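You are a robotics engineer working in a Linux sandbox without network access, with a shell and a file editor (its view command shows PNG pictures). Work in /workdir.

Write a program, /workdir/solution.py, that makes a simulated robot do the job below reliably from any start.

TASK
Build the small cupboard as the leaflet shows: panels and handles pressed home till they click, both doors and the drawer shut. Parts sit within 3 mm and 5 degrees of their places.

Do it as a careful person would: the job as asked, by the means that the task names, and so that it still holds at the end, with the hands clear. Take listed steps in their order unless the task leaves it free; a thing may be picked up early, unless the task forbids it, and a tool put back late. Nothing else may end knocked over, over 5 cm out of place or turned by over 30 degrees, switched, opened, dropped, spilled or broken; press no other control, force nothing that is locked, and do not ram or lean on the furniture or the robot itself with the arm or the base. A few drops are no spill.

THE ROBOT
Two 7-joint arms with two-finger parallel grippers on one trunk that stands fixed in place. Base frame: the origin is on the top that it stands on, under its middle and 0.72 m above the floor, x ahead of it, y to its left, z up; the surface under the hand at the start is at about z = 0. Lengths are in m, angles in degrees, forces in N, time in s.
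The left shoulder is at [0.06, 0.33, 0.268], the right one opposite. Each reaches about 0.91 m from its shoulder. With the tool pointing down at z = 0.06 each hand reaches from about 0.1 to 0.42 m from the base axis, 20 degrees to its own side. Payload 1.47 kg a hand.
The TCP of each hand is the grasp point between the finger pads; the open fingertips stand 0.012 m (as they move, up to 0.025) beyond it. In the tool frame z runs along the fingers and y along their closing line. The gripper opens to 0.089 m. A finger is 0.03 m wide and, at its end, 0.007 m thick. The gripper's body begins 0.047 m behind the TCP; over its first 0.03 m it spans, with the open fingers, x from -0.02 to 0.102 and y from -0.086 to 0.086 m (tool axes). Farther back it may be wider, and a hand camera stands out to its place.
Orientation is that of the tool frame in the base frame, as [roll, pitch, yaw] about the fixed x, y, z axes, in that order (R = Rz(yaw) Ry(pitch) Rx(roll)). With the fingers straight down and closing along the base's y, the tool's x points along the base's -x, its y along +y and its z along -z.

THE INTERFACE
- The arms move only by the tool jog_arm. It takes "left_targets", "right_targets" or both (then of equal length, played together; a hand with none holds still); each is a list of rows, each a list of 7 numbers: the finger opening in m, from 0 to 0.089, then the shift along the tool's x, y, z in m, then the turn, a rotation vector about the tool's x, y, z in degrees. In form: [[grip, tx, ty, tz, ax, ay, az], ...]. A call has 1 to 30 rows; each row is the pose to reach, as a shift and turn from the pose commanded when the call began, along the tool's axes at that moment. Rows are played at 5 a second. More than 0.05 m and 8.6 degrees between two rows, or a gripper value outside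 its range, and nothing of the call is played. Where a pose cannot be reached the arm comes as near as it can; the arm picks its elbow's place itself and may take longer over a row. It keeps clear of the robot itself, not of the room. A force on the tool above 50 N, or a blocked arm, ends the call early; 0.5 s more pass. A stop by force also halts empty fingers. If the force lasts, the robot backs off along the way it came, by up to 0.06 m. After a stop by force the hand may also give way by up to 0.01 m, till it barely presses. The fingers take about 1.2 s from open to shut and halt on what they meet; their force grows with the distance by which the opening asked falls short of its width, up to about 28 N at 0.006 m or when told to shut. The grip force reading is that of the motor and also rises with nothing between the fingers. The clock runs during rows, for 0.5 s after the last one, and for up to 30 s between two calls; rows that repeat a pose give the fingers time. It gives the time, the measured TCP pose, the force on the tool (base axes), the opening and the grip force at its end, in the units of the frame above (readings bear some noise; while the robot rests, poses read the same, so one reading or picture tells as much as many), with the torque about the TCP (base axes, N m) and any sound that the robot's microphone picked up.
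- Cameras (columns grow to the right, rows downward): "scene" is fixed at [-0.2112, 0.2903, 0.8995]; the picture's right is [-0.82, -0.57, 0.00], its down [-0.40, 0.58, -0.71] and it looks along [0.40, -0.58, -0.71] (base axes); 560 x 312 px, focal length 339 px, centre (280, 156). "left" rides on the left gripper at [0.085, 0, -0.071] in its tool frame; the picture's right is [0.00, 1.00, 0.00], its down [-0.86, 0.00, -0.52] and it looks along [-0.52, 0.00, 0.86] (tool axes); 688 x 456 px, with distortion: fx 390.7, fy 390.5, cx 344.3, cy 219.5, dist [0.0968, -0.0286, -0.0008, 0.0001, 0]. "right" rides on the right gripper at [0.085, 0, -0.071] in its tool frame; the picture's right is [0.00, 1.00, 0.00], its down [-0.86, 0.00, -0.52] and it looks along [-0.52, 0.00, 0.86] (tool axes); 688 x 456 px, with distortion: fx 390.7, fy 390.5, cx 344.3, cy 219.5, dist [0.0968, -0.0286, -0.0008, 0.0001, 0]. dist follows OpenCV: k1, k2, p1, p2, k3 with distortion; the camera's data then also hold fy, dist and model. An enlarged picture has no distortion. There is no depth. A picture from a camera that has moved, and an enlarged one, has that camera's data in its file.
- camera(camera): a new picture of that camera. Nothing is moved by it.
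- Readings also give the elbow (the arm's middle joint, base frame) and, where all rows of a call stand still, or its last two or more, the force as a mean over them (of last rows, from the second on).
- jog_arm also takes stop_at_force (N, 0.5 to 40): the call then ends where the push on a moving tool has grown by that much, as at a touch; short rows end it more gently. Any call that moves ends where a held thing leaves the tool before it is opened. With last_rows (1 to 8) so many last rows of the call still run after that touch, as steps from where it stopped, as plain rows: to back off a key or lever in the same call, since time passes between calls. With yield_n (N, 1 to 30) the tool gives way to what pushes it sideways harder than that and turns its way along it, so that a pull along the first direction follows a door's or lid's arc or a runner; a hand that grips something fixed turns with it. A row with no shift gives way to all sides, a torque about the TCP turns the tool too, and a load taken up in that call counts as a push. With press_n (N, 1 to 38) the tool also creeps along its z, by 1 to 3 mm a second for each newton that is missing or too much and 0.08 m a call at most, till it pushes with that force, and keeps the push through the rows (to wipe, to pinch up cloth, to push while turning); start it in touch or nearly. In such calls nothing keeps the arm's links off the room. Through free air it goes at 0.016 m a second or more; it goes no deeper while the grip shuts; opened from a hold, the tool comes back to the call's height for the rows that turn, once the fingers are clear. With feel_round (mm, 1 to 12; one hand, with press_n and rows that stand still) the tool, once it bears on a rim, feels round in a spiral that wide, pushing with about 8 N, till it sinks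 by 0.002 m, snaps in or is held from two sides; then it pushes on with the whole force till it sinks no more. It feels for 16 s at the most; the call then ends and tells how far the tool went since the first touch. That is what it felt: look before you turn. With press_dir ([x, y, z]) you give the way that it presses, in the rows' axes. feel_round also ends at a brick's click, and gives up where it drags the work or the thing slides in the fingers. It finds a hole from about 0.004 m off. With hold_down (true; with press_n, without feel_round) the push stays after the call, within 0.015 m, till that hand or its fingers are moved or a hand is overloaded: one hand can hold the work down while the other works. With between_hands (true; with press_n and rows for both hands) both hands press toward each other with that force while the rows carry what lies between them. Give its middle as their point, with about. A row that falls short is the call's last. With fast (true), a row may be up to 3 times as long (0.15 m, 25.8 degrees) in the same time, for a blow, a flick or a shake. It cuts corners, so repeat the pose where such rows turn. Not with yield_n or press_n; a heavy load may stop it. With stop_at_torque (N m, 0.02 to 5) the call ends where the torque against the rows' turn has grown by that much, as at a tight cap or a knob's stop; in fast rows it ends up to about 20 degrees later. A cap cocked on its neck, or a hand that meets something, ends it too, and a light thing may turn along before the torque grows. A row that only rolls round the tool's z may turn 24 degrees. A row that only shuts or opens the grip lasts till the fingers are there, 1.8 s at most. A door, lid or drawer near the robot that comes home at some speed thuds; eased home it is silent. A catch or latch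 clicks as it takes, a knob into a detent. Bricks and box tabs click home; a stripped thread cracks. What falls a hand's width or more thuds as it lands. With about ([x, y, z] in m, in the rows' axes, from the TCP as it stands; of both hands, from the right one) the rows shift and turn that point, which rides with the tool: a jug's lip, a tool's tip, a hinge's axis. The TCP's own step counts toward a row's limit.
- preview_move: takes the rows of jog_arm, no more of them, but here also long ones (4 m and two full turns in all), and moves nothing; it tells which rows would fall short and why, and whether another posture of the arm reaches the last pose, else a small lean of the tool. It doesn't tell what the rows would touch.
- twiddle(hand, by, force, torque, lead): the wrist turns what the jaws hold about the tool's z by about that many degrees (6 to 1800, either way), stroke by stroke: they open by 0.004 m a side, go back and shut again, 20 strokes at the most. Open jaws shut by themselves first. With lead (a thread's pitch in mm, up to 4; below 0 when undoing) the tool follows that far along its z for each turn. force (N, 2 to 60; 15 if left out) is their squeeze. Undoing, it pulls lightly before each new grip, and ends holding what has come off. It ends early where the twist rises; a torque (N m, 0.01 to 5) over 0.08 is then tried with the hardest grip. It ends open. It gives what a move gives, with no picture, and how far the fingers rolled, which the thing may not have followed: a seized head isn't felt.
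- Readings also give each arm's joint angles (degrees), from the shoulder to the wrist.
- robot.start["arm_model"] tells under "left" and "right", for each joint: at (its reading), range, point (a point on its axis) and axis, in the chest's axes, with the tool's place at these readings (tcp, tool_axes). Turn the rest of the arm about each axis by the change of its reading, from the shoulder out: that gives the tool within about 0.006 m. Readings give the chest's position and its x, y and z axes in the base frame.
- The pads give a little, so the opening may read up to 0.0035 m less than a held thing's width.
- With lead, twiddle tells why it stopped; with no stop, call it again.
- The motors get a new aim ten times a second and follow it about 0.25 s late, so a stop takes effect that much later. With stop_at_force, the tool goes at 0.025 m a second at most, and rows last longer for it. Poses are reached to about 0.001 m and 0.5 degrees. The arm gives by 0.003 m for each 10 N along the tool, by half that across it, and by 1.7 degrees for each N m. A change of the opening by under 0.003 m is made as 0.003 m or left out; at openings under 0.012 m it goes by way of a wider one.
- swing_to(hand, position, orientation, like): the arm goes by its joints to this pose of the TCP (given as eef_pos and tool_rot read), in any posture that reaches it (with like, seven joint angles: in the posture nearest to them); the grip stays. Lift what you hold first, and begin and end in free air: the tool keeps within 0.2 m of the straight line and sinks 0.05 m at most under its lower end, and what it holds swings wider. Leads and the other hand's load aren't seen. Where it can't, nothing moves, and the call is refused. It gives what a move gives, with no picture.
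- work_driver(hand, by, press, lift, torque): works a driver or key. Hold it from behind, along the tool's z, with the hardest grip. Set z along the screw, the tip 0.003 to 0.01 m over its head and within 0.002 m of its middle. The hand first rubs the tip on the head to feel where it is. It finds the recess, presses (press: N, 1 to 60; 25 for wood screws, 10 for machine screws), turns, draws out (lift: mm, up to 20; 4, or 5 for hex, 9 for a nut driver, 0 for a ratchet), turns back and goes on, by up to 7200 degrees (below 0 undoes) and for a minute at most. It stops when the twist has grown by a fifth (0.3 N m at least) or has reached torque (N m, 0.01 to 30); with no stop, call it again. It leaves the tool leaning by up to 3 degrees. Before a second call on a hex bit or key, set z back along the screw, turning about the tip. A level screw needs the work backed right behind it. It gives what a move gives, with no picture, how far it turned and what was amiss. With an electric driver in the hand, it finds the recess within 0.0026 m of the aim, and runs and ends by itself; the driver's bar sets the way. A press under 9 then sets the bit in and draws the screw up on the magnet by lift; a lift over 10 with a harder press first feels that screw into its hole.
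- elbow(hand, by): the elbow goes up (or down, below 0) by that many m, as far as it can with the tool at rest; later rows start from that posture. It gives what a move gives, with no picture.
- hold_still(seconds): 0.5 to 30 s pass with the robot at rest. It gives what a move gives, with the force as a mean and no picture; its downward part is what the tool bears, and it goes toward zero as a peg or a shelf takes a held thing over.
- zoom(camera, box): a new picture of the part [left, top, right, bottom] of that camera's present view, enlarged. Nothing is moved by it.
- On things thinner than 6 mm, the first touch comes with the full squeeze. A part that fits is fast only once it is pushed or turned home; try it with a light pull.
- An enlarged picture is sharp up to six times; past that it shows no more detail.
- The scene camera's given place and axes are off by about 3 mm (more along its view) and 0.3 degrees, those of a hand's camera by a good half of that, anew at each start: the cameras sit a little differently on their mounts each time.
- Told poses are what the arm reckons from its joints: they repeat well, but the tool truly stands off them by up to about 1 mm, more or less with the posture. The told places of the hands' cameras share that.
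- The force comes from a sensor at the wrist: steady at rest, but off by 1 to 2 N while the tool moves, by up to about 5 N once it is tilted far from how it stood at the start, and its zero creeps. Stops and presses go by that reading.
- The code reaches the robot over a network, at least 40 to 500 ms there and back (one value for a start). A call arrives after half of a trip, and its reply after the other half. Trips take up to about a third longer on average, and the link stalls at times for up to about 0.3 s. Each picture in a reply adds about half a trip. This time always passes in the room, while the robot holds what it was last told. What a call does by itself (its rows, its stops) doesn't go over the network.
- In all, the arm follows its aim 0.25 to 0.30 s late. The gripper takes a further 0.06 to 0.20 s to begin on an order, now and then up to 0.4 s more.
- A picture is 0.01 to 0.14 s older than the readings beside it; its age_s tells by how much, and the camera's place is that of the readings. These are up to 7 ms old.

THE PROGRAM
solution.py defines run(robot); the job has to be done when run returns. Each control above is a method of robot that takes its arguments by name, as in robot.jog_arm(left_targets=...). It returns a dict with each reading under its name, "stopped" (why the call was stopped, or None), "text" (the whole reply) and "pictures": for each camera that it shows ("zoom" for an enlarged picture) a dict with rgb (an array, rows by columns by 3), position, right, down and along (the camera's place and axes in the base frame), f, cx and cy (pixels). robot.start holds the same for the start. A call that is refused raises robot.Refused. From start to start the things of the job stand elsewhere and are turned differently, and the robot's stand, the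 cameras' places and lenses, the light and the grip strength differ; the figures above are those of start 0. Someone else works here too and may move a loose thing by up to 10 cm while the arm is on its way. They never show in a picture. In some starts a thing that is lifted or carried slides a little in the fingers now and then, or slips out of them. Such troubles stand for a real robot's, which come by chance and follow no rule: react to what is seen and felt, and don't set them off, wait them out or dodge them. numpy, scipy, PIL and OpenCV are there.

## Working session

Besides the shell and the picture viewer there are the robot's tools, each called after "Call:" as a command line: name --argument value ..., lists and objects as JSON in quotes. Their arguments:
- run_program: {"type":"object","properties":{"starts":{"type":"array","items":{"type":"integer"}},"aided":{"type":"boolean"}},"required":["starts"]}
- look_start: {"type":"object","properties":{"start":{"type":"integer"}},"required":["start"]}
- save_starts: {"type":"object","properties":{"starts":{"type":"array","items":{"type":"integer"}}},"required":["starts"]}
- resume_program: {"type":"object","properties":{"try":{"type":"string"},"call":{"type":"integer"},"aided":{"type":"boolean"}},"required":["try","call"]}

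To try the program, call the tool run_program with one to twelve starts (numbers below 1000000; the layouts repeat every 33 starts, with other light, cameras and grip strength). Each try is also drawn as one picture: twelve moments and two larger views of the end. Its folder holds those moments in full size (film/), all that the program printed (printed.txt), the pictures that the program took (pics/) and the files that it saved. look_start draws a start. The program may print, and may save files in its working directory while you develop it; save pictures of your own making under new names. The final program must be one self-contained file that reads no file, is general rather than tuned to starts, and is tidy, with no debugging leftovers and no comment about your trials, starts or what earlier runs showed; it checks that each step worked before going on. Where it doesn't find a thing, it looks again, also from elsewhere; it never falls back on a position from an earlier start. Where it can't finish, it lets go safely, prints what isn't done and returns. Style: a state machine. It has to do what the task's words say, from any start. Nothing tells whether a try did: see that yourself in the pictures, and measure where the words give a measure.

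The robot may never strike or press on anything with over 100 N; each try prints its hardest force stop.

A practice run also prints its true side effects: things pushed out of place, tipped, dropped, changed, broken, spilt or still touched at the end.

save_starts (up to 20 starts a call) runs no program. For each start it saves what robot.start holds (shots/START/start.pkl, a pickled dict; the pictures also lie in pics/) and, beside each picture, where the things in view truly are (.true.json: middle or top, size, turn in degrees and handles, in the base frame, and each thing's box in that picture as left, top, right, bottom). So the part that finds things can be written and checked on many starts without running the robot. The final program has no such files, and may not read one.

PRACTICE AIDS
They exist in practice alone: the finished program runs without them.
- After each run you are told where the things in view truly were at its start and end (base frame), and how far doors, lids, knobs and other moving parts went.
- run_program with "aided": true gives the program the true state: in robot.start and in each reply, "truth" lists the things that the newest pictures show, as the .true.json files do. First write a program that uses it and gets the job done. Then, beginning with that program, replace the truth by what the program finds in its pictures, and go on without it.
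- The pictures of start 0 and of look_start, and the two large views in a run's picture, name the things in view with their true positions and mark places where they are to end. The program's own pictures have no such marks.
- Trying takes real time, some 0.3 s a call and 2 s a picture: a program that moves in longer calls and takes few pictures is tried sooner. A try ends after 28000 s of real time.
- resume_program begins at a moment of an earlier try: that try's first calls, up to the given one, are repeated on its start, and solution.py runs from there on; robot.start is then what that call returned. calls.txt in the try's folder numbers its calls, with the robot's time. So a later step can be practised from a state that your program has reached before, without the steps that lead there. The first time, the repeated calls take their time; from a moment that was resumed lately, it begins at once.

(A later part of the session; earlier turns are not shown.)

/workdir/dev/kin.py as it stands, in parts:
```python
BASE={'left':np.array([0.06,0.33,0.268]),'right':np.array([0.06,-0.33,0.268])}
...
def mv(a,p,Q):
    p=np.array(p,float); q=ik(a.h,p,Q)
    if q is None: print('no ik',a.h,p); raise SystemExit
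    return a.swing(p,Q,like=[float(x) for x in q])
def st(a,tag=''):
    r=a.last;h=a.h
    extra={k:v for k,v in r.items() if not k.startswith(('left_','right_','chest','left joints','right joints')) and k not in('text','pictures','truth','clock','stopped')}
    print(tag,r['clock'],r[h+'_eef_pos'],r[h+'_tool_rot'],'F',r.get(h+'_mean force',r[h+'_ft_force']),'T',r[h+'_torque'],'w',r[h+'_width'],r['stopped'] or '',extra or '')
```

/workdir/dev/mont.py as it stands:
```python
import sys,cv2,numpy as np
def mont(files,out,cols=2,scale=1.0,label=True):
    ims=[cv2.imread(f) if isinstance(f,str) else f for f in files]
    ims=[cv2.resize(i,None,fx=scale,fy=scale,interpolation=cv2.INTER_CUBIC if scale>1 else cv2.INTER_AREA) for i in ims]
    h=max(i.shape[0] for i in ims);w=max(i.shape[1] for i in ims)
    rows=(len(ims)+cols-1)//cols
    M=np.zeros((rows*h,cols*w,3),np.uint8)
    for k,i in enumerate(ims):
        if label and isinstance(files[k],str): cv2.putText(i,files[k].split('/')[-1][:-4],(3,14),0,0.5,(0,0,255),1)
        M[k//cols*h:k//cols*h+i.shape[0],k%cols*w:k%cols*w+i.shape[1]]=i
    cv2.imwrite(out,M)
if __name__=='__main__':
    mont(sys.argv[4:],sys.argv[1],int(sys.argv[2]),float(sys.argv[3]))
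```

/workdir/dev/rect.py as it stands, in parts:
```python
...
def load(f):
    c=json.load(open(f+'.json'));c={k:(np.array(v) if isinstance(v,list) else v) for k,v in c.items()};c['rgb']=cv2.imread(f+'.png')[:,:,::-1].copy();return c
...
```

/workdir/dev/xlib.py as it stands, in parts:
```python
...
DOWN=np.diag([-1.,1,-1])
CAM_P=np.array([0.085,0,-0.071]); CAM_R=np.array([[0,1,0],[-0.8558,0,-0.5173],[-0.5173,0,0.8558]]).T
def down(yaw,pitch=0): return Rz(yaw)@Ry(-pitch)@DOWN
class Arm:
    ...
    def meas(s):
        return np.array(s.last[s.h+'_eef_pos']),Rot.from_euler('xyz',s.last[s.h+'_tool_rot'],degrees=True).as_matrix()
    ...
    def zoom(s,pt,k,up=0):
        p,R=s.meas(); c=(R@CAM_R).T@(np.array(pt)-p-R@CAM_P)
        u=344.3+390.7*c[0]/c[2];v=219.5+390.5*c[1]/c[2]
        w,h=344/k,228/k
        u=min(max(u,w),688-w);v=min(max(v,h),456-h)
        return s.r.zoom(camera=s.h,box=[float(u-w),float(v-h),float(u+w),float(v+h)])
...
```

View /workdir/dev/m.png

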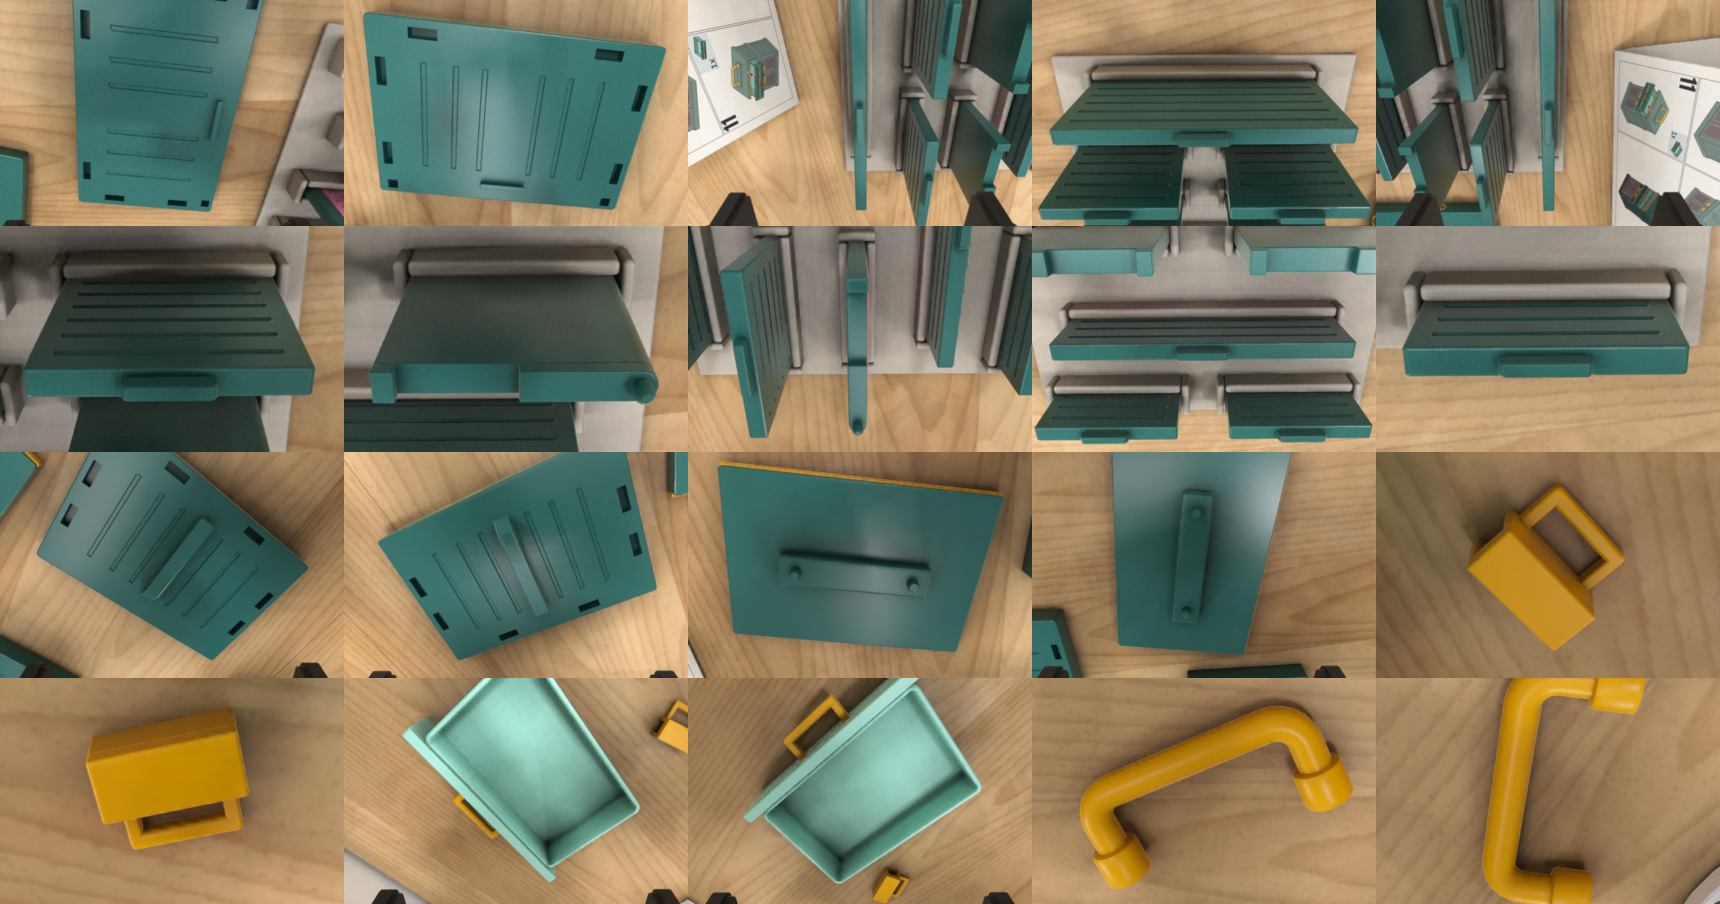

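```bash
cd /workdir; mkdir -p src; cat > src/01_head.py <<'E'
"""Builds the small cupboard in the order of its leaflet, with two arms and their hand cameras."""
from dataclasses import dataclass, field
from itertools import product

import cv2
import numpy as np
from scipy.optimize import least_squares
from scipy.spatial.transform import Rotation

MM = 1e-3
UP = np.array([0.0, 0.0, 1.0])


class Trouble(Exception):
    """A step did not work out."""


# ---------------------------------------------------------------- frames (4 x 4 matrices)

def frame(position=(0, 0, 0), rotation=None):
    T = np.eye(4)
    T[:3, 3] = position
    if rotation is not None:
        T[:3, :3] = rotation
    return T


def shift(x=0.0, y=0.0, z=0.0):
    return frame((x, y, z))


def turn(axis, degrees):
    c, s = np.cos(np.radians(degrees)), np.sin(np.radians(degrees))
    i, j = {"x": (1, 2), "y": (2, 0), "z": (0, 1)}[axis]
    T = np.eye(4)
    T[i, i], T[i, j], T[j, i], T[j, j] = c, -s, s, c
    return T


def flat(x, y, yaw, z=0.0):
    return shift(x, y, z) @ turn("z", yaw)


def twist(v):
    """The frame of a shift and a rotation vector."""
    return frame(v[:3], cv2.Rodrigues(np.array(v[3:6], float))[0])


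def inverse(T):
    return frame(-T[:3, :3].T @ T[:3, 3], T[:3, :3].T)


def apply(T, points):
    return np.asarray(points, float) @ T[:3, :3].T + T[:3, 3]


def rotation_vector(R):
    return Rotation.from_matrix(R[:3, :3]).as_rotvec()


def yaw_of(T):
    return np.degrees(np.arctan2(T[1, 0], T[0, 0]))


def tilt_of(T):
    return np.degrees(np.arccos(np.clip(T[2, 2], -1, 1)))


def gap(A, B):
    """Distance (m) and angle (degrees) between two frames."""
    cosine = (np.trace(A[:3, :3].T @ B[:3, :3]) - 1) / 2
    return np.linalg.norm(A[:3, 3] - B[:3, 3]), np.degrees(np.arccos(np.clip(cosine, -1, 1)))


def between(A, B, share):
    """The frame that lies this share of the way from A to B."""
    part = twist(np.r_[0, 0, 0, share * rotation_vector(inverse(A) @ B)])
    return frame(A[:3, 3] + share * (B[:3, 3] - A[:3, 3]), (A @ part)[:3, :3])


def wrap(degrees):
    return (degrees + 180) % 360 - 180


def unit(v):
    return v / np.maximum(np.linalg.norm(v, axis=-1, keepdims=True), 1e-12)


E
cat > src/02_shapes.py <<'E'
# ---------------------------------------------------------------- shapes of the parts (given in mm)

def box(x, y, z, bevel=0.8):
    """A box by its three ranges; a single number stands for a range around zero."""
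    ranges = [sorted(r) if np.ndim(r) else (-r, r) for r in (x, y, z)]
    return np.array(ranges, float).T * MM, bevel * MM


class Shape:
    """Boxes, round rods and rectangular holes, with points along their edges for fitting.

    An edge point has a place, a tangent, a radius and the normals of the two faces that meet
    there. It shows as an outline where one of these faces the camera and the other does not.
    """

    def __init__(self, colour, boxes=(), rods=(), holes=(), pitch=4.0):
        self.colour = colour
        self.boxes = np.array([b for b, _ in boxes]).reshape(-1, 2, 3)
        self.rods = [(np.array(a) * MM, np.array(b) * MM, r * MM) for a, b, r in rods]
        self.holes = np.array(holes, float).reshape(-1, 5) * MM
        self.pitch = pitch * MM
        rows = [row for b in boxes for row in self._box_edges(*b)]
        rows += [row for rod in self.rods for row in self._rod_edges(*rod)]
        rows += [row for hole in self.holes for row in self._hole_edges(*hole)]
        (self.point, self.tangent, self.radius, self.face_a, self.face_b,
         self.kind) = map(np.array, zip(*rows))
        ends = [p + s * r for a, b, r in self.rods for p in (a, b) for s in (-1, 1)]
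        extent = np.vstack([self.boxes.reshape(-1, 3), np.reshape(ends, (-1, 3))])
        self.bounds = np.array([extent.min(0), extent.max(0)])
        self.corners = corners_of(self.bounds)
        self.middle = self.bounds.mean(0)

    def _along(self, a, b, pitch=None):
        count = max(2, round(np.linalg.norm(b - a) / (pitch or self.pitch)))
        return [a + (b - a) * (k + 1) / (count + 1) for k in range(count)]

    def _box_edges(self, bounds, bevel):
        inner = bounds + [[bevel], [-bevel]]
        axes = np.eye(3)
        for k, i, j in product(range(3), (0, 1), (0, 1)):
            u, v = (k + 1) % 3, (k + 2) % 3
            a, b = inner[0].copy(), inner[1].copy()
            a[u] = b[u] = inner[i, u]
            a[v] = b[v] = inner[j, v]
            for p in self._along(a, b):
                yield p, axes[k], bevel, axes[u] * (2 * i - 1), axes[v] * (2 * j - 1), "box"

    def _rod_edges(self, a, b, radius):
        for p, side in product(self._along(a, b), (-1, 1)):
            yield p, unit(b - a) * side, radius, UP, UP, "rod"

    def _hole_edges(self, x, y, z, half_x, half_y):
        ring = np.array([x, y, z]) + np.array([[1, 1, 0], [-1, 1, 0], [-1, -1, 0], [1, -1, 0]]) * [half_x, half_y, 0]
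        for a, b in zip(ring, np.roll(ring, -1, 0)):
            for p in self._along(a, b, 2.5 * MM):
                yield p, unit(b - a), 0.0, UP, UP, "hole"


def corners_of(bounds):
    return np.array([[bounds[i, 0], bounds[j, 1], bounds[k, 2]] for i, j, k in product((0, 1), repeat=3)])


E
cat > src/03_vision.py <<'E'
# ---------------------------------------------------------------- pictures and edge fitting

class View:
    """An enlarged picture with its camera. `mount` is the camera's error on its mount, shared by
    all pictures of that camera and changed in place by calibration."""

    def __init__(self, picture, mount):
        self.rgb = np.asarray(picture["rgb"])
        self.told = frame(picture["position"], np.array([picture[k] for k in ("right", "down", "along")]).T)
        self.focal = picture["f"]
        self.centre = np.array([picture["cx"], picture["cy"]]) - 0.5
        self.size = np.array(self.rgb.shape[1::-1])
        self.mount = mount
        r, g, b = cv2.split(cv2.GaussianBlur(self.rgb.astype(np.float32), (0, 0), 0.8))
        self.light = (r + g + b) / 3
        self.green = (g - r) / (g + r + 8)
        self.blue = (b - g) / (b + g + 8)
        self.features = cv2.merge([0.3 * np.log(self.light + 8), self.green, self.blue])

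    @property
    def pose(self):
        return self.told @ twist(self.mount)

    def project(self, points, pose=None):
        local = apply(inverse(self.pose if pose is None else pose), points)
        return self.centre + self.focal * local[..., :2] / np.maximum(local[..., 2:], 1e-3)

    def on_plane(self, pixels, height):
        """Where the rays through these pixels meet a level plane."""
        pose = self.pose
        rays = np.insert((np.asarray(pixels, float) - self.centre) / self.focal, 2, 1, axis=-1) @ pose[:3, :3].T
        return pose[:3, 3] + rays * (height - pose[2, 3]) / np.minimum(rays[..., 2:], -1e-3)

    def contains(self, pixels, margin=0):
        return np.all((pixels >= margin) & (pixels <= self.size - 1 - margin), axis=-1)

    def sample(self, image, pixels):
        x, y = np.moveaxis(np.asarray(pixels, np.float32), -1, 0)
        return cv2.remap(image, x, y, cv2.INTER_LINEAR, borderMode=cv2.BORDER_REPLICATE)


def hidden(points, eye, solids, shrink=0.7 * MM):
    """Which points lie in or behind the boxes of these (shape, pose) pairs."""
    result = np.zeros(len(points), bool)
    for shape, pose in solids:
        start = apply(inverse(pose), points)[:, None]
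        way = apply(inverse(pose), eye) - start
        way = np.where(np.abs(way) < 1e-9, 1e-9, way)
        a, b = (shape.boxes[:, 0] + shrink - start) / way, (shape.boxes[:, 1] - shrink - start) / way
        near, far = np.minimum(a, b).max(2), np.maximum(a, b).min(2)
        result |= np.any((near < far) & (far > 0) & (near < 1), axis=1)
    return result


def outline(shape, pose, eye, others=()):
    """The edge points that show from `eye`: their indices, places and outward directions."""
    local_eye = apply(inverse(pose), eye)
    sight = unit(local_eye - shape.point)
    outward = unit(np.cross(shape.tangent, sight))
    facing_a, facing_b = np.sum(shape.face_a * sight, 1), np.sum(shape.face_b * sight, 1)
    is_box = shape.kind == "box"
    outward[is_box & (np.sum(outward * (shape.face_a + shape.face_b), 1) < 0)] *= -1
    shows = np.where(is_box, facing_a * facing_b < 0, (shape.kind == "rod") | (facing_a > 0.2))
    shows &= np.abs(np.sum(shape.tangent * sight, 1)) < 0.97
    place = shape.point + outward * shape.radius[:, None]
    beside = place + outward * np.where(shape.kind == "hole", 0, 1.2 * MM)[:, None]
    shows &= ~hidden(beside, local_eye, [(shape, np.eye(4))], shrink=0.2 * MM)
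    shows &= (shape.kind == "hole") | ~hidden(beside, beside + 1000 * 0 - 0, []) 
    shows &= ~hidden(apply(pose, place), eye, others)
    index = np.flatnonzero(shows)
    return index, place[index], outward[index]
E
echo
```

```text
(no output)
```

```bash
cd /workdir; python3 - <<'E'
s=open('src/03_vision.py').read()
s=s[:s.index('    beside = place + outward * np.where')]
s+='''    beside = place + outward * 1.2 * MM
    own = [(shape, np.eye(4))]
    shows &= ~hidden(place, local_eye, own)
    shows &= (shape.kind == "hole") | ~hidden(beside + sight, beside - sight, own, shrink=0)
    shows &= ~hidden(apply(pose, beside), eye, others)
    index = np.flatnonzero(shows)
    return index, place[index], outward[index]


def find_edges(view, shape, pose, reach, others):
    """Searches across the expected outline, `reach` to either side, for the true one.

    Gives the outline's points, the pixels found for them, the outline's normals in the picture
    (scaled to metres) and the number of points that were looked for.
    """
    eye = view.pose[:3, 3]
    index, place, outward = outline(shape, pose, eye, others)
    world = apply(pose, place)
    keep = view.contains(view.project(world), 4) & ((world - eye) @ view.pose[:3, 2] > 0.03)
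    index, place, outward, world = index[keep], place[keep], outward[keep], world[keep]
    if len(index) < 3:
        return place[:0], np.zeros((0, 2)), np.zeros((0, 2)), 0
    pixels = view.project(world)
    along = unit(view.project(apply(pose, place + shape.tangent[index] * 0.1 * MM)) - pixels)
    across = view.project(apply(pose, place + outward * 0.1 * MM)) - pixels
    across = unit(across - along * np.sum(across * along, 1, keepdims=True))
    scale = ((world - eye) @ view.pose[:3, 2]) / view.focal
    half = int(np.ceil(reach / np.median(scale))) + 5
    steps = np.arange(-half, half + 1.0)
    line = pixels[:, None] + across[:, None] * steps[:, None]
    profile = np.mean([view.sample(view.features, line + along[:, None] * t) for t in (-3, -1.5, 0, 1.5, 3)], 0)
    strength = np.linalg.norm(profile[:, 2:] - profile[:, :-2], axis=2)
    ours = np.roll(is_colour(shape.colour, profile[..., 1], profile[..., 2], loosely=True), 3, 1)[:, 1:-1]
    score = strength * np.where(ours, 1, 0.15) * np.exp(-0.5 * (steps[1:-1] * scale[:, None] / reach) ** 2)
    score[:, 1:-1] *= (strength[:, 1:-1] >= strength[:, 2:]) & (strength[:, 1:-1] >= strength[:, :-2])
    best = 3 + np.argmax(score[:, 3:-3], 1)
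    rows = np.arange(len(best))
    before, peak, after = (strength[rows, best + k] for k in (-1, 0, 1))
    offset = steps[best + 1] + 0.5 * (before - after) / np.minimum(before - 2 * peak + after, -1e-6)
    good = score[rows, best] > 0.02
    found = pixels + across * offset[:, None]
    return place[good], found[good], (across * scale[:, None])[good], len(index)


ON_TABLE = (1, 1, 0, 0, 0, 1)
FREE = (1, 1, 1, 1, 1, 1)


def fit(shape, pose, views, others=(), freedom=ON_TABLE, reaches=(4, 2, 1, 0.6), calibrate=False):
    """Moves a shape until its outline lies on the edges in the pictures.

    `freedom` tells how far it may plausibly shift along and turn about the base axes, 1 standing
    for 20 mm or 10 degrees; a frame as its seventh entry gives other axes. With `calibrate` the
    camera's mount is fitted as well. Gives the pose and the share of the outline that was found.
    """
    axes = frame(apply(pose, shape.middle), freedom[6][:3, :3] if len(freedom) > 6 else None)
    spread = np.array(freedom[:6]) * np.repeat([20 * MM, np.radians(10)], 3)
    loose = np.flatnonzero(spread)
    mount = views[0].mount
    mount_spread = np.repeat([1.5 * MM, np.radians(0.2)], 3)
    x = np.r_[np.zeros(len(loose)), mount / mount_spread if calibrate else []]

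    def placed(x):
        v = np.zeros(6)
        v[loose] = x[:len(loose)] * spread[loose]
        return axes @ twist(v) @ inverse(axes) @ pose

    def misses(x):
        T = placed(x)
        cameras = [v.told @ twist(x[-6:] * mount_spread) if calibrate else v.pose for v in views]
        return np.concatenate([np.sum((v.project(apply(T, place), camera) - found) * normal, 1)
                               for v, camera, (place, found, normal, _) in zip(views, cameras, edges)])

    def costs(x):
        m = misses(x) / tolerance
        return np.r_[np.sign(m) * np.sqrt(np.log1p(m * m)), 3 * x * min(1, 0.3 * MM / tolerance)]

    for reach in reaches:
        edges = [find_edges(v, shape, placed(x), reach * MM, others) for v in views]
        if sum(len(e[0]) for e in edges) < 8:
            return pose, 0.0
        tolerance = max(0.4 * reach, 0.25) * MM
        x = least_squares(costs, x, method="lm", max_nfev=25 * len(x), xtol=1e-5, ftol=1e-5).x
        if calibrate:
            mount[:] = x[-6:] * mount_spread
    return placed(x), np.sum(np.abs(misses(x)) < 0.6 * MM) / sum(e[3] for e in edges)


def is_colour(colour, green, blue, loosely=False):
    """Sorts pixels by how green they are against red and how blue against green."""
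    if colour == "yellow":
        return (blue < (-0.33 if loosely else -0.45)) & (green < 0)
    if colour == "pink":
        return (green < -0.12) & (blue > 0.03)
    return green > (0.0 if loosely else 0.05)


'''
open('src/03_vision.py','w').write(s)
s=open('src/02_shapes.py').read().replace('yield p, unit(b - a), 0.0, UP','yield p, unit(a - b), 0.0, UP')
open('src/02_shapes.py','w').write(s)
E
cat > dev/dv.py <<'E'
import sys,pickle,glob; sys.path.insert(0,'/workdir/dev')
for f in sorted(glob.glob('/workdir/src/0[1-3]*.py')): exec(open(f).read())
from mont import mont
np.set_printoptions(precision=2,suppress=True,linewidth=170)
def draw(view,shape,pose,others=(),im=None,found=True):
    im=view.rgb[:,:,::-1].copy() if im is None else im
    i,pl,o=outline(shape,pose,view.pose[:3,3],others)
    for p in view.project(apply(pose,pl)):
        if np.all(np.abs(p)<5000): cv2.circle(im,tuple(np.int32(p*16)),24,(0,0,255),-1,cv2.LINE_AA,4)
    return im
def tpose(t,z=0): return flat(t['centre'][0],t['centre'][1],t['yaw'],z)
def show(T): return '%.2f %.2f %.2f yaw %.2f tilt %.2f'%(*(T[:3,3]*1000),yaw_of(T),tilt_of(T))
def shapefit(build,par,pose,views,iters=(2,1,0.7,0.5),others=(),freez=False):
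    keys=list(par);x=np.r_[np.zeros(3),[par[k] for k in keys]];x0=x.copy()
    P=lambda x: pose@flat(x[0]*MM,x[1]*MM,x[2])
    for reach in iters:
        sh=build(**dict(zip(keys,x[3:])));T=P(x)
        D=[]
        for k in range(len(keys)):
            for eps in (1e-3,-1e-3):
                y=x[3:].copy();y[k]+=eps;s2=build(**dict(zip(keys,y)))
                if len(s2.point)==len(sh.point): break
            D.append(((s2.point-sh.point)/eps,(s2.radius-sh.radius)/eps))
        E=[]
        for v in views:
            idx,pl,out=outline(sh,T,v.pose[:3,3],others)
            e=find_edges(v,sh,T,reach*MM,others)
            j=np.array([np.argmin(np.linalg.norm(pl-p,axis=1)) for p in e[0]],int)
            E.append((e,np.array([d[0][idx[j]]+d[1][idx[j]][:,None]*out[j] for d in D])))
        xb=x.copy()
        def mis(x): return np.concatenate([np.sum((v.project(apply(P(x),e[0]+np.tensordot(x[3:]-xb[3:],d,1)))-e[1])*e[2],1) for v,(e,d) in zip(views,E)])/MM
        x=least_squares(lambda x:np.r_[mis(x),0.03*(x-x0)],x,loss='cauchy',f_scale=0.3*reach).x
    m=mis(x);print({k:round(float(a),2) for k,a in zip(keys,x[3:])},'| pose',show(P(x)),'| mad %.2f in %.2f'%(np.median(np.abs(m)),np.mean(np.abs(m)<0.5)))
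    return build(**dict(zip(keys,x[3:]))),P(x)
E
cat > dev/t1.py <<'E'
exec(open('/workdir/dev/dv.py').read())
import time
log=pickle.load(open('runs/008_start7/log.pkl','rb'))
M={'left':np.zeros(6),'right':np.zeros(6)}
V=[View(l[2],M[l[0]]) for l in log]
def plinth(h=22,a=90,b=60,sl=8.6,sw=3.1,bx=56,by=52,sx=82,sy=28,px=80,py=53,pw=3.6):
    return Shape('teal',[box(a,b,(0,h))],holes=[(s*bx,by,h,sl,sw) for s in(-1,1)]+[(s*sx,t*sy,h,sw,sl) for s in(-1,1) for t in(-1,1)]+[(s*px,-py,h,pw,pw) for s in(-1,1)])
for hand,ii in (('left',range(0,4)),('right',range(22,26))):
    vs=[V[i] for i in ii];t0=time.time()
    T,q=fit(plinth(),tpose(log[0][1]),vs,calibrate=True,freedom=(1,1,0.2,0,0,1));print(hand,show(T),q,M[hand][:3]*1000,np.degrees(M[hand][3:]),time.time()-t0)
    for v in vs:
        T1,q=fit(plinth(),T,[v]);T2,q2=fit(plinth(),T,[v],freedom=FREE);print('   ',show(T1),'%.2f'%q,'|',show(T2),'%.2f'%q2)
    shapefit(plinth,dict(a=90,b=60,sl=8.6,sw=3.1,bx=56,by=52,sx=82,sy=28,px=80,py=53,pw=3.6,h=22),T,vs)
E
python3 dev/t1.py
```

```text
left 278.84 104.02 -0.55 yaw 172.94 tilt 0.00 0.8545454545454545 [ 0.54 -0.54 -0.42] [-0.11  0.06  0.02] 0.5389256477355957
    278.68 103.94 -0.55 yaw 172.95 tilt 0.00 0.72 | 278.80 103.94 -0.76 yaw 172.94 tilt 0.14 0.76
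    278.84 104.07 -0.55 yaw 172.94 tilt 0.00 1.00 | 278.81 103.98 -0.41 yaw 172.91 tilt 0.21 1.00
    279.06 104.33 -0.55 yaw 173.01 tilt 0.00 0.68 | 279.29 104.68 1.35 yaw 173.55 tilt 1.17 0.64
    278.83 103.96 -0.55 yaw 172.94 tilt 0.00 0.85 | 278.84 104.03 -0.45 yaw 172.92 tilt 0.17 0.86
{'a': 90.0, 'b': 60.0, 'sl': 8.3, 'sw': 2.86, 'bx': 56.06, 'by': 51.93, 'sx': 81.99, 'sy': 28.01, 'px': 80.02, 'py': 53.05, 'pw': 3.31, 'h': 22.35} | pose 278.83 104.00 -0.55 yaw 172.94 tilt 0.00 | mad 0.09 in 0.98
right 279.27 103.72 -2.01 yaw 172.81 tilt 0.00 0.8514412416851441 [-0.04 -0.04 -0.36] [-0.04 -0.   -0.  ] 0.5360450744628906
    279.32 103.86 -2.01 yaw 172.70 tilt 0.00 1.00 | 279.30 103.77 -2.12 yaw 172.72 tilt 0.22 0.98
    279.30 103.77 -2.01 yaw 172.91 tilt 0.00 0.68 | 279.57 103.88 -0.14 yaw 173.16 tilt 1.10 0.75
    279.37 103.63 -2.01 yaw 172.87 tilt 0.00 0.87 | 279.38 103.67 -1.92 yaw 172.77 tilt 0.44 0.83
    279.12 103.51 -2.01 yaw 172.74 tilt 0.00 0.78 | 279.05 103.41 -2.02 yaw 172.75 tilt 0.42 0.79
{'a': 90.0, 'b': 60.0, 'sl': 8.25, 'sw': 2.78, 'bx': 55.9, 'by': 52.0, 'sx': 81.81, 'sy': 27.92, 'px': 79.85, 'py': 52.85, 'pw': 3.22, 'h': 22.75} | pose 279.30 103.71 -2.01 yaw 172.78 tilt 0.00 | mad 0.10 in 1.00
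```

```bash
cd /workdir; cat > dev/t2.py <<'E'
exec(open('/workdir/dev/dv.py').read())
log=pickle.load(open('runs/008_start7/log.pkl','rb'))
M={'left':np.zeros(6),'right':np.zeros(6)}
V=[View(l[2],M[l[0]]) for l in log]
def plinth(h=22,a=90,b=60,sl=8.3,sw=2.85,bx=56,by=52,sx=82,sy=28,px=80,py=53,pw=3.3):
    return Shape('teal',[box(a,b,(0,h))],holes=[(s*bx,by,h,sl,sw) for s in(-1,1)]+[(s*sx,t*sy,h,sw,sl) for s in(-1,1) for t in(-1,1)]+[(s*px,-py,h,pw,pw) for s in(-1,1)])
for hand,ii in (('left',range(0,4)),('right',range(22,26))):
    vs=[V[i] for i in ii]
    T,q=fit(plinth(),tpose(log[0][1]),vs,calibrate=True);print(hand,show(T),q,M[hand][:3]*1000,np.degrees(M[hand][3:]))
ims=[]
def go(build,par,ii,z=0,dyaw=0,show_=(0,),others=(),pre=np.eye(4),iters=(3,2,1,0.7,0.5)):
    vs=[V[i] for i in ii];print(log[ii[0]][1]['name'],log[ii[0]][1]['centre'],log[ii[0]][1]['yaw'])
    sh,T=shapefit(build,par,tpose(log[ii[0]][1],z)@turn('z',dyaw)@pre,vs,iters=iters,others=others)
    for k in show_: ims.append(draw(vs[k],sh,T))
    return sh,T
def shelf(h=22,bx=36,by=52,sx=82,sy=17):
    return Shape('teal',[box(90,60,(0,h)),box(6,(-32,40),(h,30))],holes=[(s*bx,by,h,8.3,2.85) for s in(-1,1)]+[(s*sx,t*sy,h,2.85,8.3) for s in(-1,1) for t in(-1,1)])
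go(shelf,dict(h=21,bx=36,by=52,sx=82,sy=17),[26,27,28],show_=())
def top(h=14,a=90,b=60): return Shape('teal',[box(a,b,(0,h))])
sh,Tt=go(top,dict(h=14,b=60),[29,30,31,32],show_=(0,))
def clip(a=18,b=8,h=18,pa=15,pd=24,pz0=0.5,pz1=4.5,pw=4,y0=0):
    return Shape('yellow',[box(a,b,(13,h)),box(a,(b-2.7,b),(0,14)),box(a,(-b,2.7-b),(0,14)),box(pa,(-pd,-pd+pw),(pz0,pz1)),box((pa-pw,pa),(-pd+1,-b+1),(pz0,pz1)),box((-pa+pw,-pa),(-pd+1,-b+1),(pz0,pz1))],pitch=2)
go(clip,dict(a=18,b=8,h=18,pa=15,pd=24,pz0=0.5,pz1=4.5,pw=4),[33,34,35],pre=shift(0,0.008,0),show_=(0,1))
def drawer(a=75,y1=55,y0=-46,h=50,fa=87,f0=-46,ft=6,fh=54):
    return Shape('teal',[box(a,(y0,y1),(0,h),3),box(fa,(f0,f0+ft),(0,fh))])
go(drawer,dict(a=75,y1=62,h=50,fa=87,f0=-44,ft=6,fh=54),[36,37,38,39],show_=(0,1),iters=(5,3,2,1,.7))
def panel(a=87,b=5,h=100,ta=15,tb=2.5): return Shape('teal',[box(a,b,(25,h)),box(ta,tb,(h,h+8))])
go(panel,dict(a=87,b=5,h=100,ta=15,tb=2.5),[4,5,6],z=0.016,show_=(1,))
go(panel,dict(a=45.5,b=5,h=100,ta=15,tb=2.5),[7,8,9],z=0.016,dyaw=90,show_=(1,))
go(panel,dict(a=87,b=5,h=55,ta=15,tb=2.5),[16,17,18],z=0.016,show_=())
go(panel,dict(a=45.5,b=5,h=55,ta=15,tb=2.5),[19,20,21],z=0.016,dyaw=90,show_=())
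def door(a=42,h=99,n0=-36,n1=2,nd=6):
    return Shape('teal',[box((-a,a-5),5,(25,h-nd)),box((-a,n0),5,(h-nd-1,h)),box((n1,a-5),5,(h-nd-1,h))],rods=[((a-5,0,25),(a-5,0,h),5),((a-5,0,h+1),(a-5,0,h+5),3)],pitch=3)
go(door,dict(a=42,h=99,n0=-36,n1=2,nd=6),[10,11,12],z=0.016,show_=(1,))
mont(ims,'dev/m.png',3,0.8)
E
python3 dev/t2.py
```

```text
left 278.83 104.05 0.00 yaw 172.94 tilt 0.00 1.0 [ 0.47  0.04 -0.53] [0.01 0.07 0.03]
right 279.30 103.66 0.00 yaw 172.80 tilt 0.00 1.0 [ 0.08  0.84 -1.88] [-0.02 -0.01 -0.01]
small cupboard shelf [0.174, -0.118, 0.015] 175.0Traceback (most recent call last):
  File "/workdir/dev/t2.py", line 18, in <module>
    go(shelf,dict(h=21,bx=36,by=52,sx=82,sy=17),[26,27,28],show_=())
    ~~^^^^^^^^^^^^^^^^^^^^^^^^^^^^^^^^^^^^^^^^^^^^^^^^^^^^^^^^^^^^^^
  File "/workdir/dev/t2.py", line 13, in go
    sh,T=shapefit(build,par,tpose(log[ii[0]][1],z)@turn('z',dyaw)@pre,vs,iters=iters,others=others)
         ~~~~~~~~^^^^^^^^^^^^^^^^^^^^^^^^^^^^^^^^^^^^^^^^^^^^^^^^^^^^^^^^^^^^^^^^^^^^^^^^^^^^^^^^^^
  File "<string>", line 26, in shapefit
  File "<string>", line 69, in outline
  File "<string>", line 49, in hidden
ValueError: operands could not be broadcast together with shapes (520,2,3) (520,520,3) 
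```

View /workdir/dev/m.png

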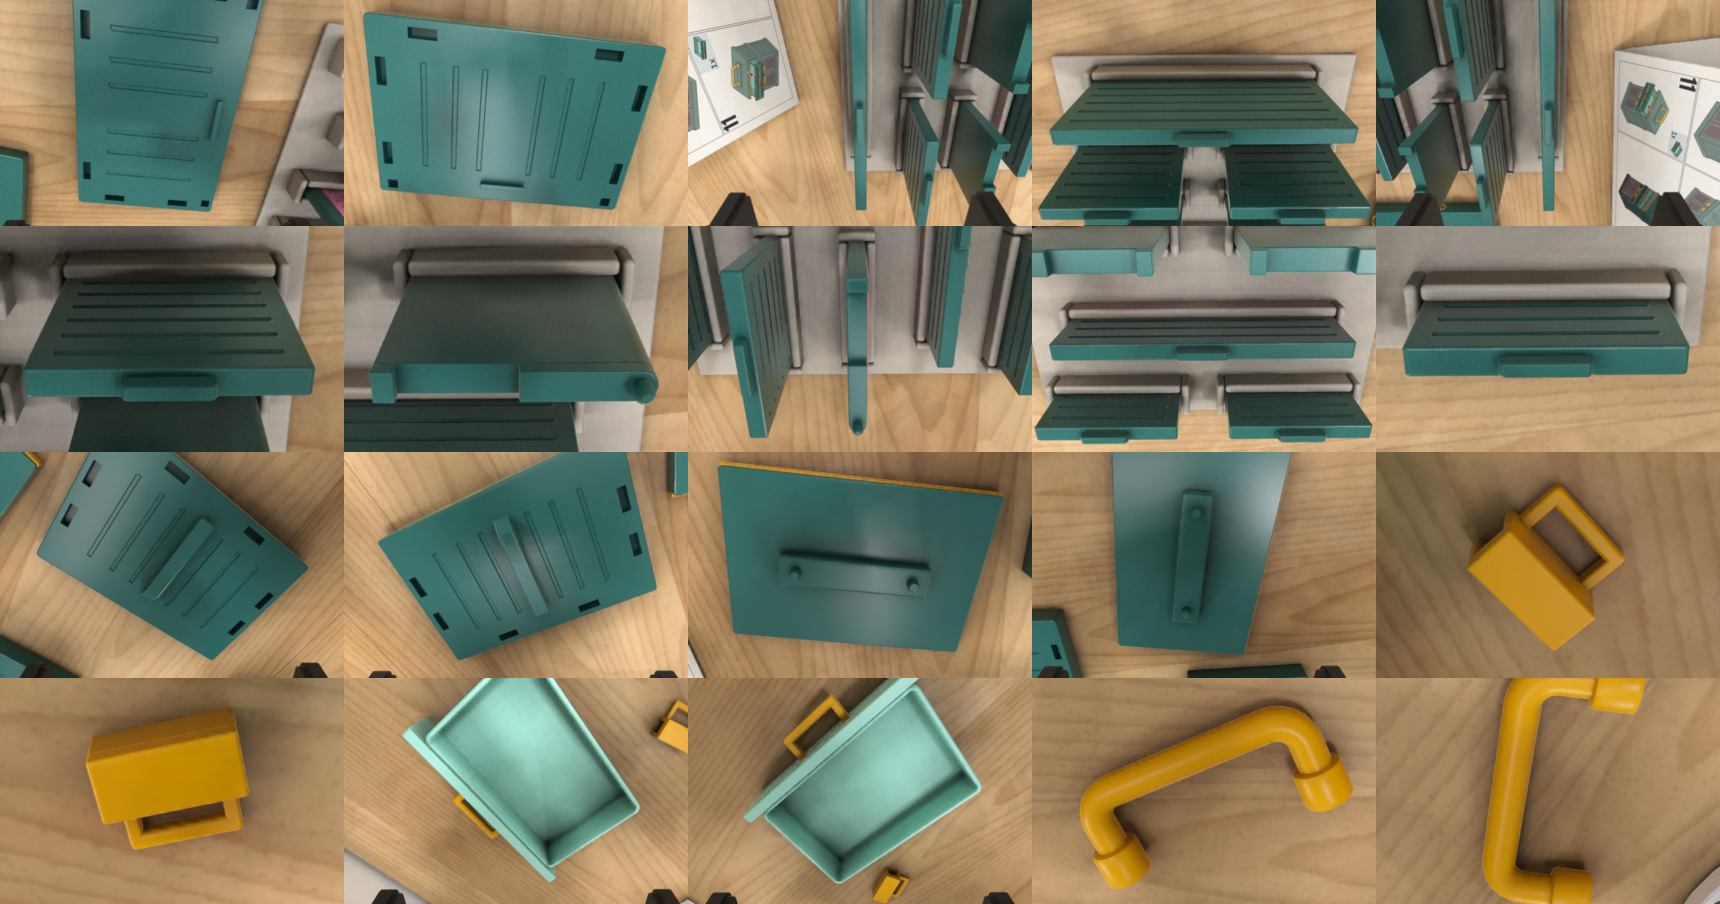

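```bash
cd /workdir; python3 - <<'E'
s=open('src/03_vision.py').read()
s=s.replace('way = apply(inverse(pose), eye) - start','way = apply(inverse(pose), eye).reshape(-1, 1, 3) - start')
open('src/03_vision.py','w').write(s)
E
rm dev/m.png; python3 dev/t2.py
```

```text
left 278.81 104.05 0.00 yaw 172.93 tilt 0.00 0.8774062816616008 [ 0.31 -0.28 -1.21] [-0.12  0.11  0.05]
right 279.26 103.60 0.00 yaw 172.82 tilt 0.00 0.9152892561983471 [-0.    0.3  -2.63] [-0.19 -0.   -0.  ]
small cupboard shelf [0.174, -0.118, 0.015] 175.0
{'h': 20.69, 'bx': 36.21, 'by': 52.18, 'sx': 82.54, 'sy': 17.13} | pose 174.31 -117.85 0.00 yaw 175.14 tilt 0.00 | mad 0.15 in 0.96
small cupboard top [0.392, -0.09, 0.016] -15.0
{'h': 13.95, 'b': 59.77} | pose 392.09 -89.67 0.00 yaw -14.80 tilt 0.00 | mad 0.09 in 0.87
door handle [0.467, -0.264, 0.009] -69.0
{'a': 18.04, 'b': 8.14, 'h': 17.89, 'pa': 14.95, 'pd': 22.85, 'pz0': 0.11, 'pz1': 5.31, 'pw': 3.91} | pose 474.09 -260.77 0.00 yaw -68.48 tilt 0.00 | mad 0.09 in 0.94
small drawer [0.586, -0.331, 0.027] 84.0
{'a': 75.99, 'y1': 58.73, 'h': 53.98, 'fa': 87.17, 'f0': -45.68, 'ft': 7.92, 'fh': 54.36} | pose 583.10 -330.19 0.00 yaw 84.35 tilt 0.00 | mad 0.14 in 0.93
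tall back panel [0.473, 0.322, 0.066] -97.0
{'a': 86.74, 'b': 4.84, 'h': 101.44, 'ta': 15.0, 'tb': 1.87} | pose 473.47 321.69 16.00 yaw -96.76 tilt 0.00 | mad 0.07 in 0.94
tall side panel [0.411, 0.266, 0.066] 173.0
{'a': 45.46, 'b': 4.99, 'h': 99.69, 'ta': 14.99, 'tb': 2.63} | pose 411.39 266.58 16.00 yaw -96.77 tilt 0.00 | mad 0.07 in 1.00
low back panel [0.309, 0.341, 0.044] -97.0
{'a': 86.8, 'b': 5.16, 'h': 53.73, 'ta': 15.0, 'tb': 2.59} | pose 309.30 341.55 16.00 yaw -96.71 tilt 0.00 | mad 0.09 in 0.92
low side panel [0.247, 0.286, 0.044] 173.0
{'a': 45.33, 'b': 5.1, 'h': 54.56, 'ta': 14.99, 'tb': 2.5} | pose 247.52 286.06 16.00 yaw -96.77 tilt 0.00 | mad 0.07 in 0.95
right small pink door [0.357, 0.273, 0.065] -97.0
{'a': 41.94, 'h': 99.39, 'n0': -35.48, 'n1': 1.55, 'nd': 6.07} | pose 356.96 273.33 16.00 yaw -96.74 tilt 0.00 | mad 0.10 in 0.94
```

View /workdir/dev/m.png

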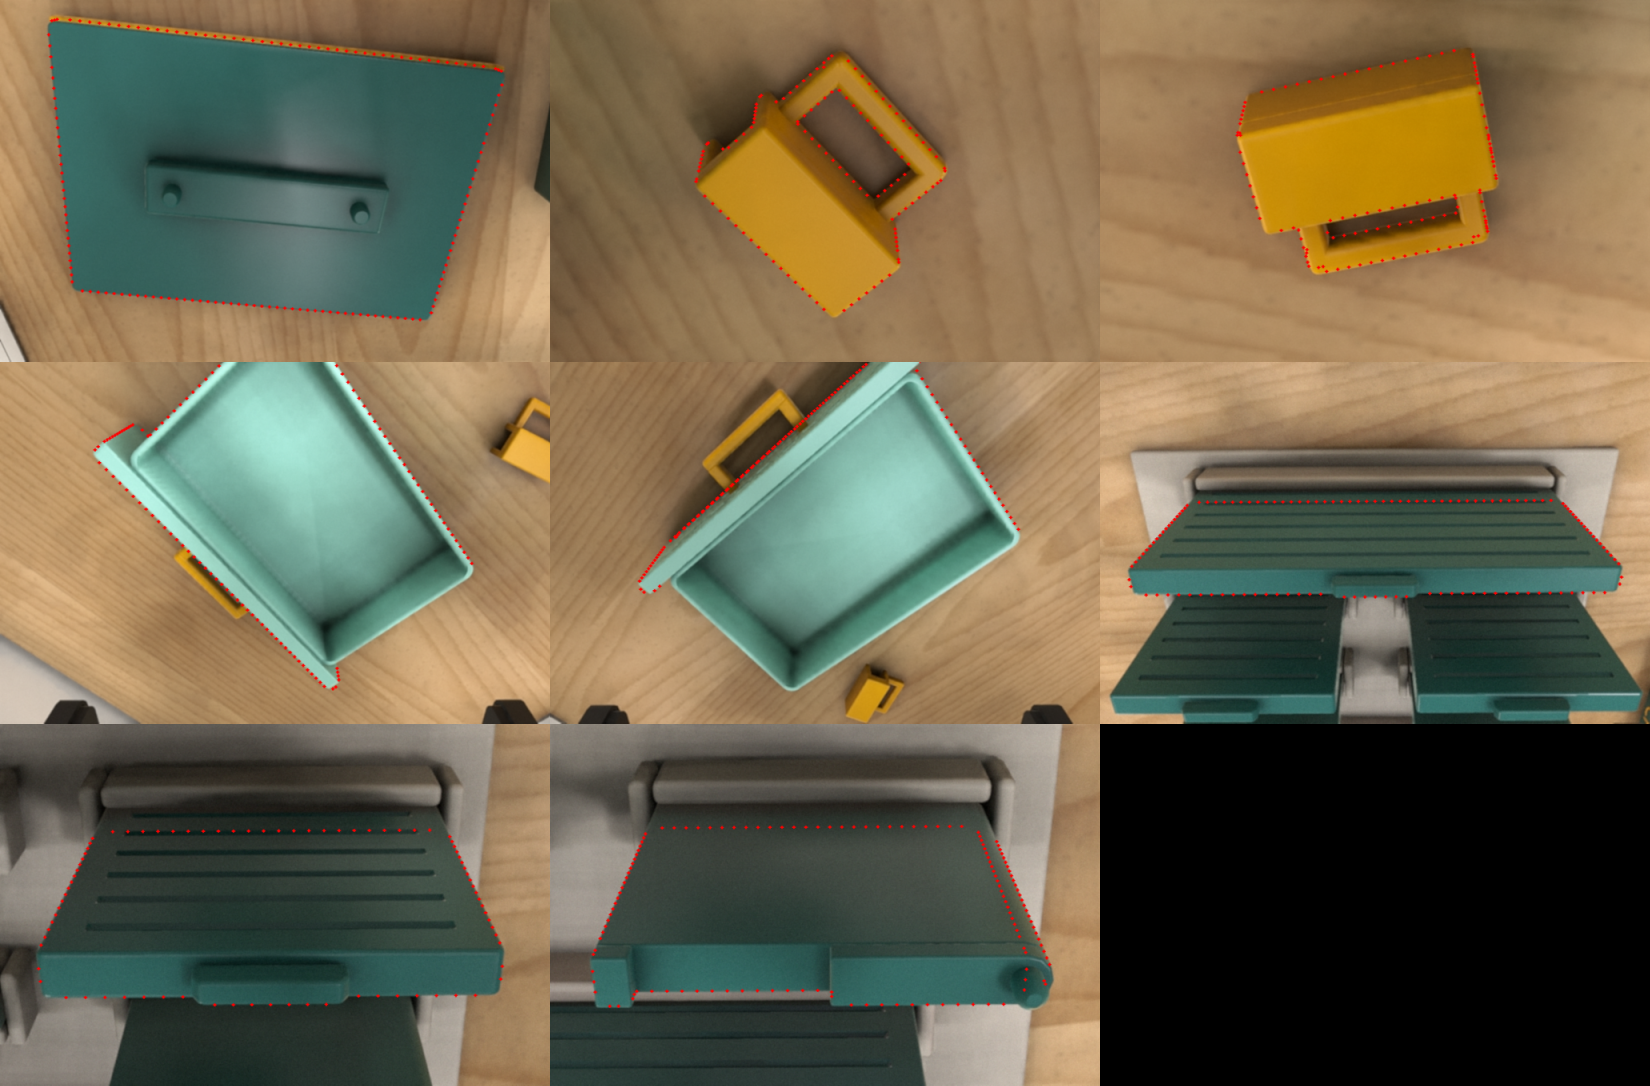

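```bash
cd /workdir
cat > dev/xparts.py <<'E'
PLINTH=Shape('teal',[box(90,60,(0,22))],holes=[(s*56,52,22,8.3,2.85) for s in(-1,1)]+[(s*82,t*28,22,2.85,8.3) for s in(-1,1) for t in(-1,1)]+[(s*80,-53,22,3.3,3.3) for s in(-1,1)])
SHELF=Shape('teal',[box(90,60,(0,22)),box(6,(-32,40),(22,30))],holes=[(s*36,52,22,8.3,2.85) for s in(-1,1)]+[(s*82,t*17,22,2.85,8.3) for s in(-1,1) for t in(-1,1)])
TOP=Shape('teal',[box(90,60,(0,14))])
def panel(a,h): return Shape('teal',[box(a,5,(0,h)),box(15,2.5,(h,h+8))])
def door(s): return Shape('teal',[box((-42*s,37*s),5,(0,93.4)),box((-42*s,-35.5*s),5,(92,99.4)),box((1.5*s,37*s),5,(92,99.4))],rods=[((37*s,0,0),(37*s,0,99),5)],pitch=3)
CLIP=Shape('yellow',[box(18,8.1,(13,18)),box(18,(5.4,8.1),(0,14)),box(18,(-8.1,-5.4),(0,14)),box(15,(-23,-19),(0.1,5.3)),box((11,15),(-22,-7),(0.1,5.3)),box((-15,-11),(-22,-7),(0.1,5.3))],pitch=2)
DRAWER=Shape('teal',[box(76,(-45,52.2),(0,54),3),box(87,(-52.2,-44.2),(0,54.3))])
M={'left':np.zeros(6),'right':np.zeros(6)}
def zbox(a,pts,margin=12):
    p,R=a.meas(); c=(np.array(pts)-p-R@CAM_P)@(R@CAM_R)
    x=c[:,0]/c[:,2];y=c[:,1]/c[:,2];r=x*x+y*y;s=1+0.0968*r-0.0286*r*r
    u=344.3+390.7*x*s;v=219.5+390.5*y*s
    return View(a.r.zoom(camera=a.h,box=[float(max(0,u.min()-margin)),float(max(0,v.min()-margin)),float(min(688,u.max()+margin)),float(min(456,v.max()+margin))])['pictures']['zoom'],M[a.h])
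def tpose(t,z=0): return flat(t['centre'][0],t['centre'][1],t['yaw'],z)
def show(T): return '%.1f %.1f %.1f yaw %.2f tilt %.2f'%(*(T[:3,3]*1000),yaw_of(T),tilt_of(T))
TD=frame(rotation=DOWN)
def nat(a,c): return np.degrees(np.arctan2(*(np.array(c)[:3]-BASE[a.h])[1::-1]))+180
def look(a,sh,T,dz,yaws,cal=False,**kw):
    vs=[]
    for y in yaws:
        mv(a,T[:3,3]+[0,0,dz],down(y)); vs.append(zbox(a,apply(T,sh.corners)))
    T,q=fit(sh,T,vs,calibrate=cal,**kw);print('look',show(T),'q %.2f'%q,np.round(M[a.h]*1000,2) if cal else '');return T
def goT(a,T,**kw): return a.go(T[:3,3],T[:3,:3],**kw)
def mvT(a,T): return mv(a,T[:3,3],T[:3,:3])
def tool(a): p,R=a.meas(); return frame(p,R)
def lift(T,d): return shift(0,0,d)@T
def settle(a,T,pt=(0,0,0)):
    goT(a,T,hold=2)
    for k in range(2):
        e=T@inverse(tool(a)); d=apply(T,pt)-apply(tool(a),pt); print('   err',np.round(d*1000,2),'%.2f'%gap(T,tool(a))[1])
        if np.linalg.norm(d[:2])<0.0003: break
        a.go(a.p+d*[1,1,0],hold=2)
def raw(a,n=1,d=(0,0,0),**kw):
    rows=[[a.g,*[float(x)*(k+1)/n for x in a.R.T@np.array(d)],0,0,0] for k in range(n)]
    a.last=a.r.jog_arm(**{a.h+'_targets':rows},**kw); st(a,'  raw '+str(kw)); 
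    a.p,a.R=a.meas() if (kw.get('press_n') or a.last['stopped']) else (a.p+d,a.R)
E
cat > dev/x6.py <<'E'
def run(robot):
    by={}
    for t in robot.start['truth']: by.setdefault(t['name'],[]).append(t)
    L,R=Arm(robot,'left'),Arm(robot,'right')
    mv(R,[0.3,-0.45,0.3],down(180)); mv(L,[0.35,0.3,0.3],down(180))
    P=tpose(by['small cupboard plinth'][0]); n=nat(L,P[:3,3])
    P=look(L,PLINTH,P,0.18,[n-135,n-45,n+45,n+135],cal=True)
    for g in (0.089,0.06,0.035,0.02,0.0):
        if g==0.089: mvT(L,P@shift(0,0,0.07)@turn('z',90)@TD)
        goT(L,P@shift(0,0,0.055)@turn('z',90)@TD,g=g,hold=6); raw(L,5,(0,0,-0.03),stop_at_force=3); L.go(L.p+[0,0,0.015],L.R)
    L.go(L.p+[0,0,0.15],g=0.089)
    jobs=[(by['tall back panel'][0],panel(87,100),0,flat(0,.052,0,.022),.1),(by['tall side panel'][0],panel(45.5,100),90,flat(.082,0,90,.022),.1),(by['tall side panel'][1],panel(45.5,100),90,flat(-.082,0,90,.022),.1),
          (by['right small pink door'][0],door(1),0,flat(.043,-.053,0,.022),.1),(by['left small pink door'][0],door(-1),0,flat(-.043,-.053,0,.022),.1)]
    for k,(t,sh,dy,seat,h) in enumerate(jobs):
        print('=====',t['name'])
        T=tpose(t,0.016)@turn('z',dy)
        mvT(L,lift(tool(L),max(0,0.28-L.p[2])))
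        T=look(L,sh,T,0.21,[yaw_of(T)-90])
        G=shift(0,0,h-0.012)@TD
        mvT(L,lift(T@G,0.1)); goT(L,lift(T@G,0.06),g=0.035,hold=3); settle(L,T@G)
        L.go(L.p,g=0.0,hold=1);st(L,'grip'); G=inverse(T)@tool(L); print(np.round(G[:3,3]*1000,2)); G=shift(G[0,3],0,G[2,3])@TD
        L.go(L.p+[0,0,0.14]);st(L,'lift')
        goal=P@seat@G
        mvT(L,lift(goal,0.14));st(L,'moved')
        goT(L,lift(goal,0.02)); settle(L,lift(goal,0.012),inverse(G)[:3,3])
        print('seat z',goal[2,3])
        raw(L,4,(0,0,-0.02),stop_at_force=5)
        for f in range(3):
            raw(L,3,(0,0,-0.006),stop_at_force=10)
        L.go(L.p+[0,0,0.002],hold=2);st(L,'back')
        L.go(L.p,g=0.035,hold=2);st(L,'open')
        L.go(L.p+[0,0,0.1],g=0.035);L.go(L.p,g=0.089)
        P=look(L,PLINTH,P,0.24,[nat(L,P[:3,3])])
E
cat dev/xlib.py dev/kin.py src/0[123]*.py dev/xparts.py dev/x6.py > solution.py; sed -i 's/print(.STOP.,s.last\[.stopped.\]);/print("STOP",s.last["stopped"][:60]);/' dev/xlib.py; sed -i "s/r\['stopped'\] or '',extra or ''/(r['stopped'] or '')[:50],{k:v for k,v in extra.items() if not k.startswith('stopped')} or ''/" dev/kin.py; cat dev/xlib.py dev/kin.py src/0[123]*.py dev/xparts.py dev/x6.py > solution.py
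```

```text
(no output)
```

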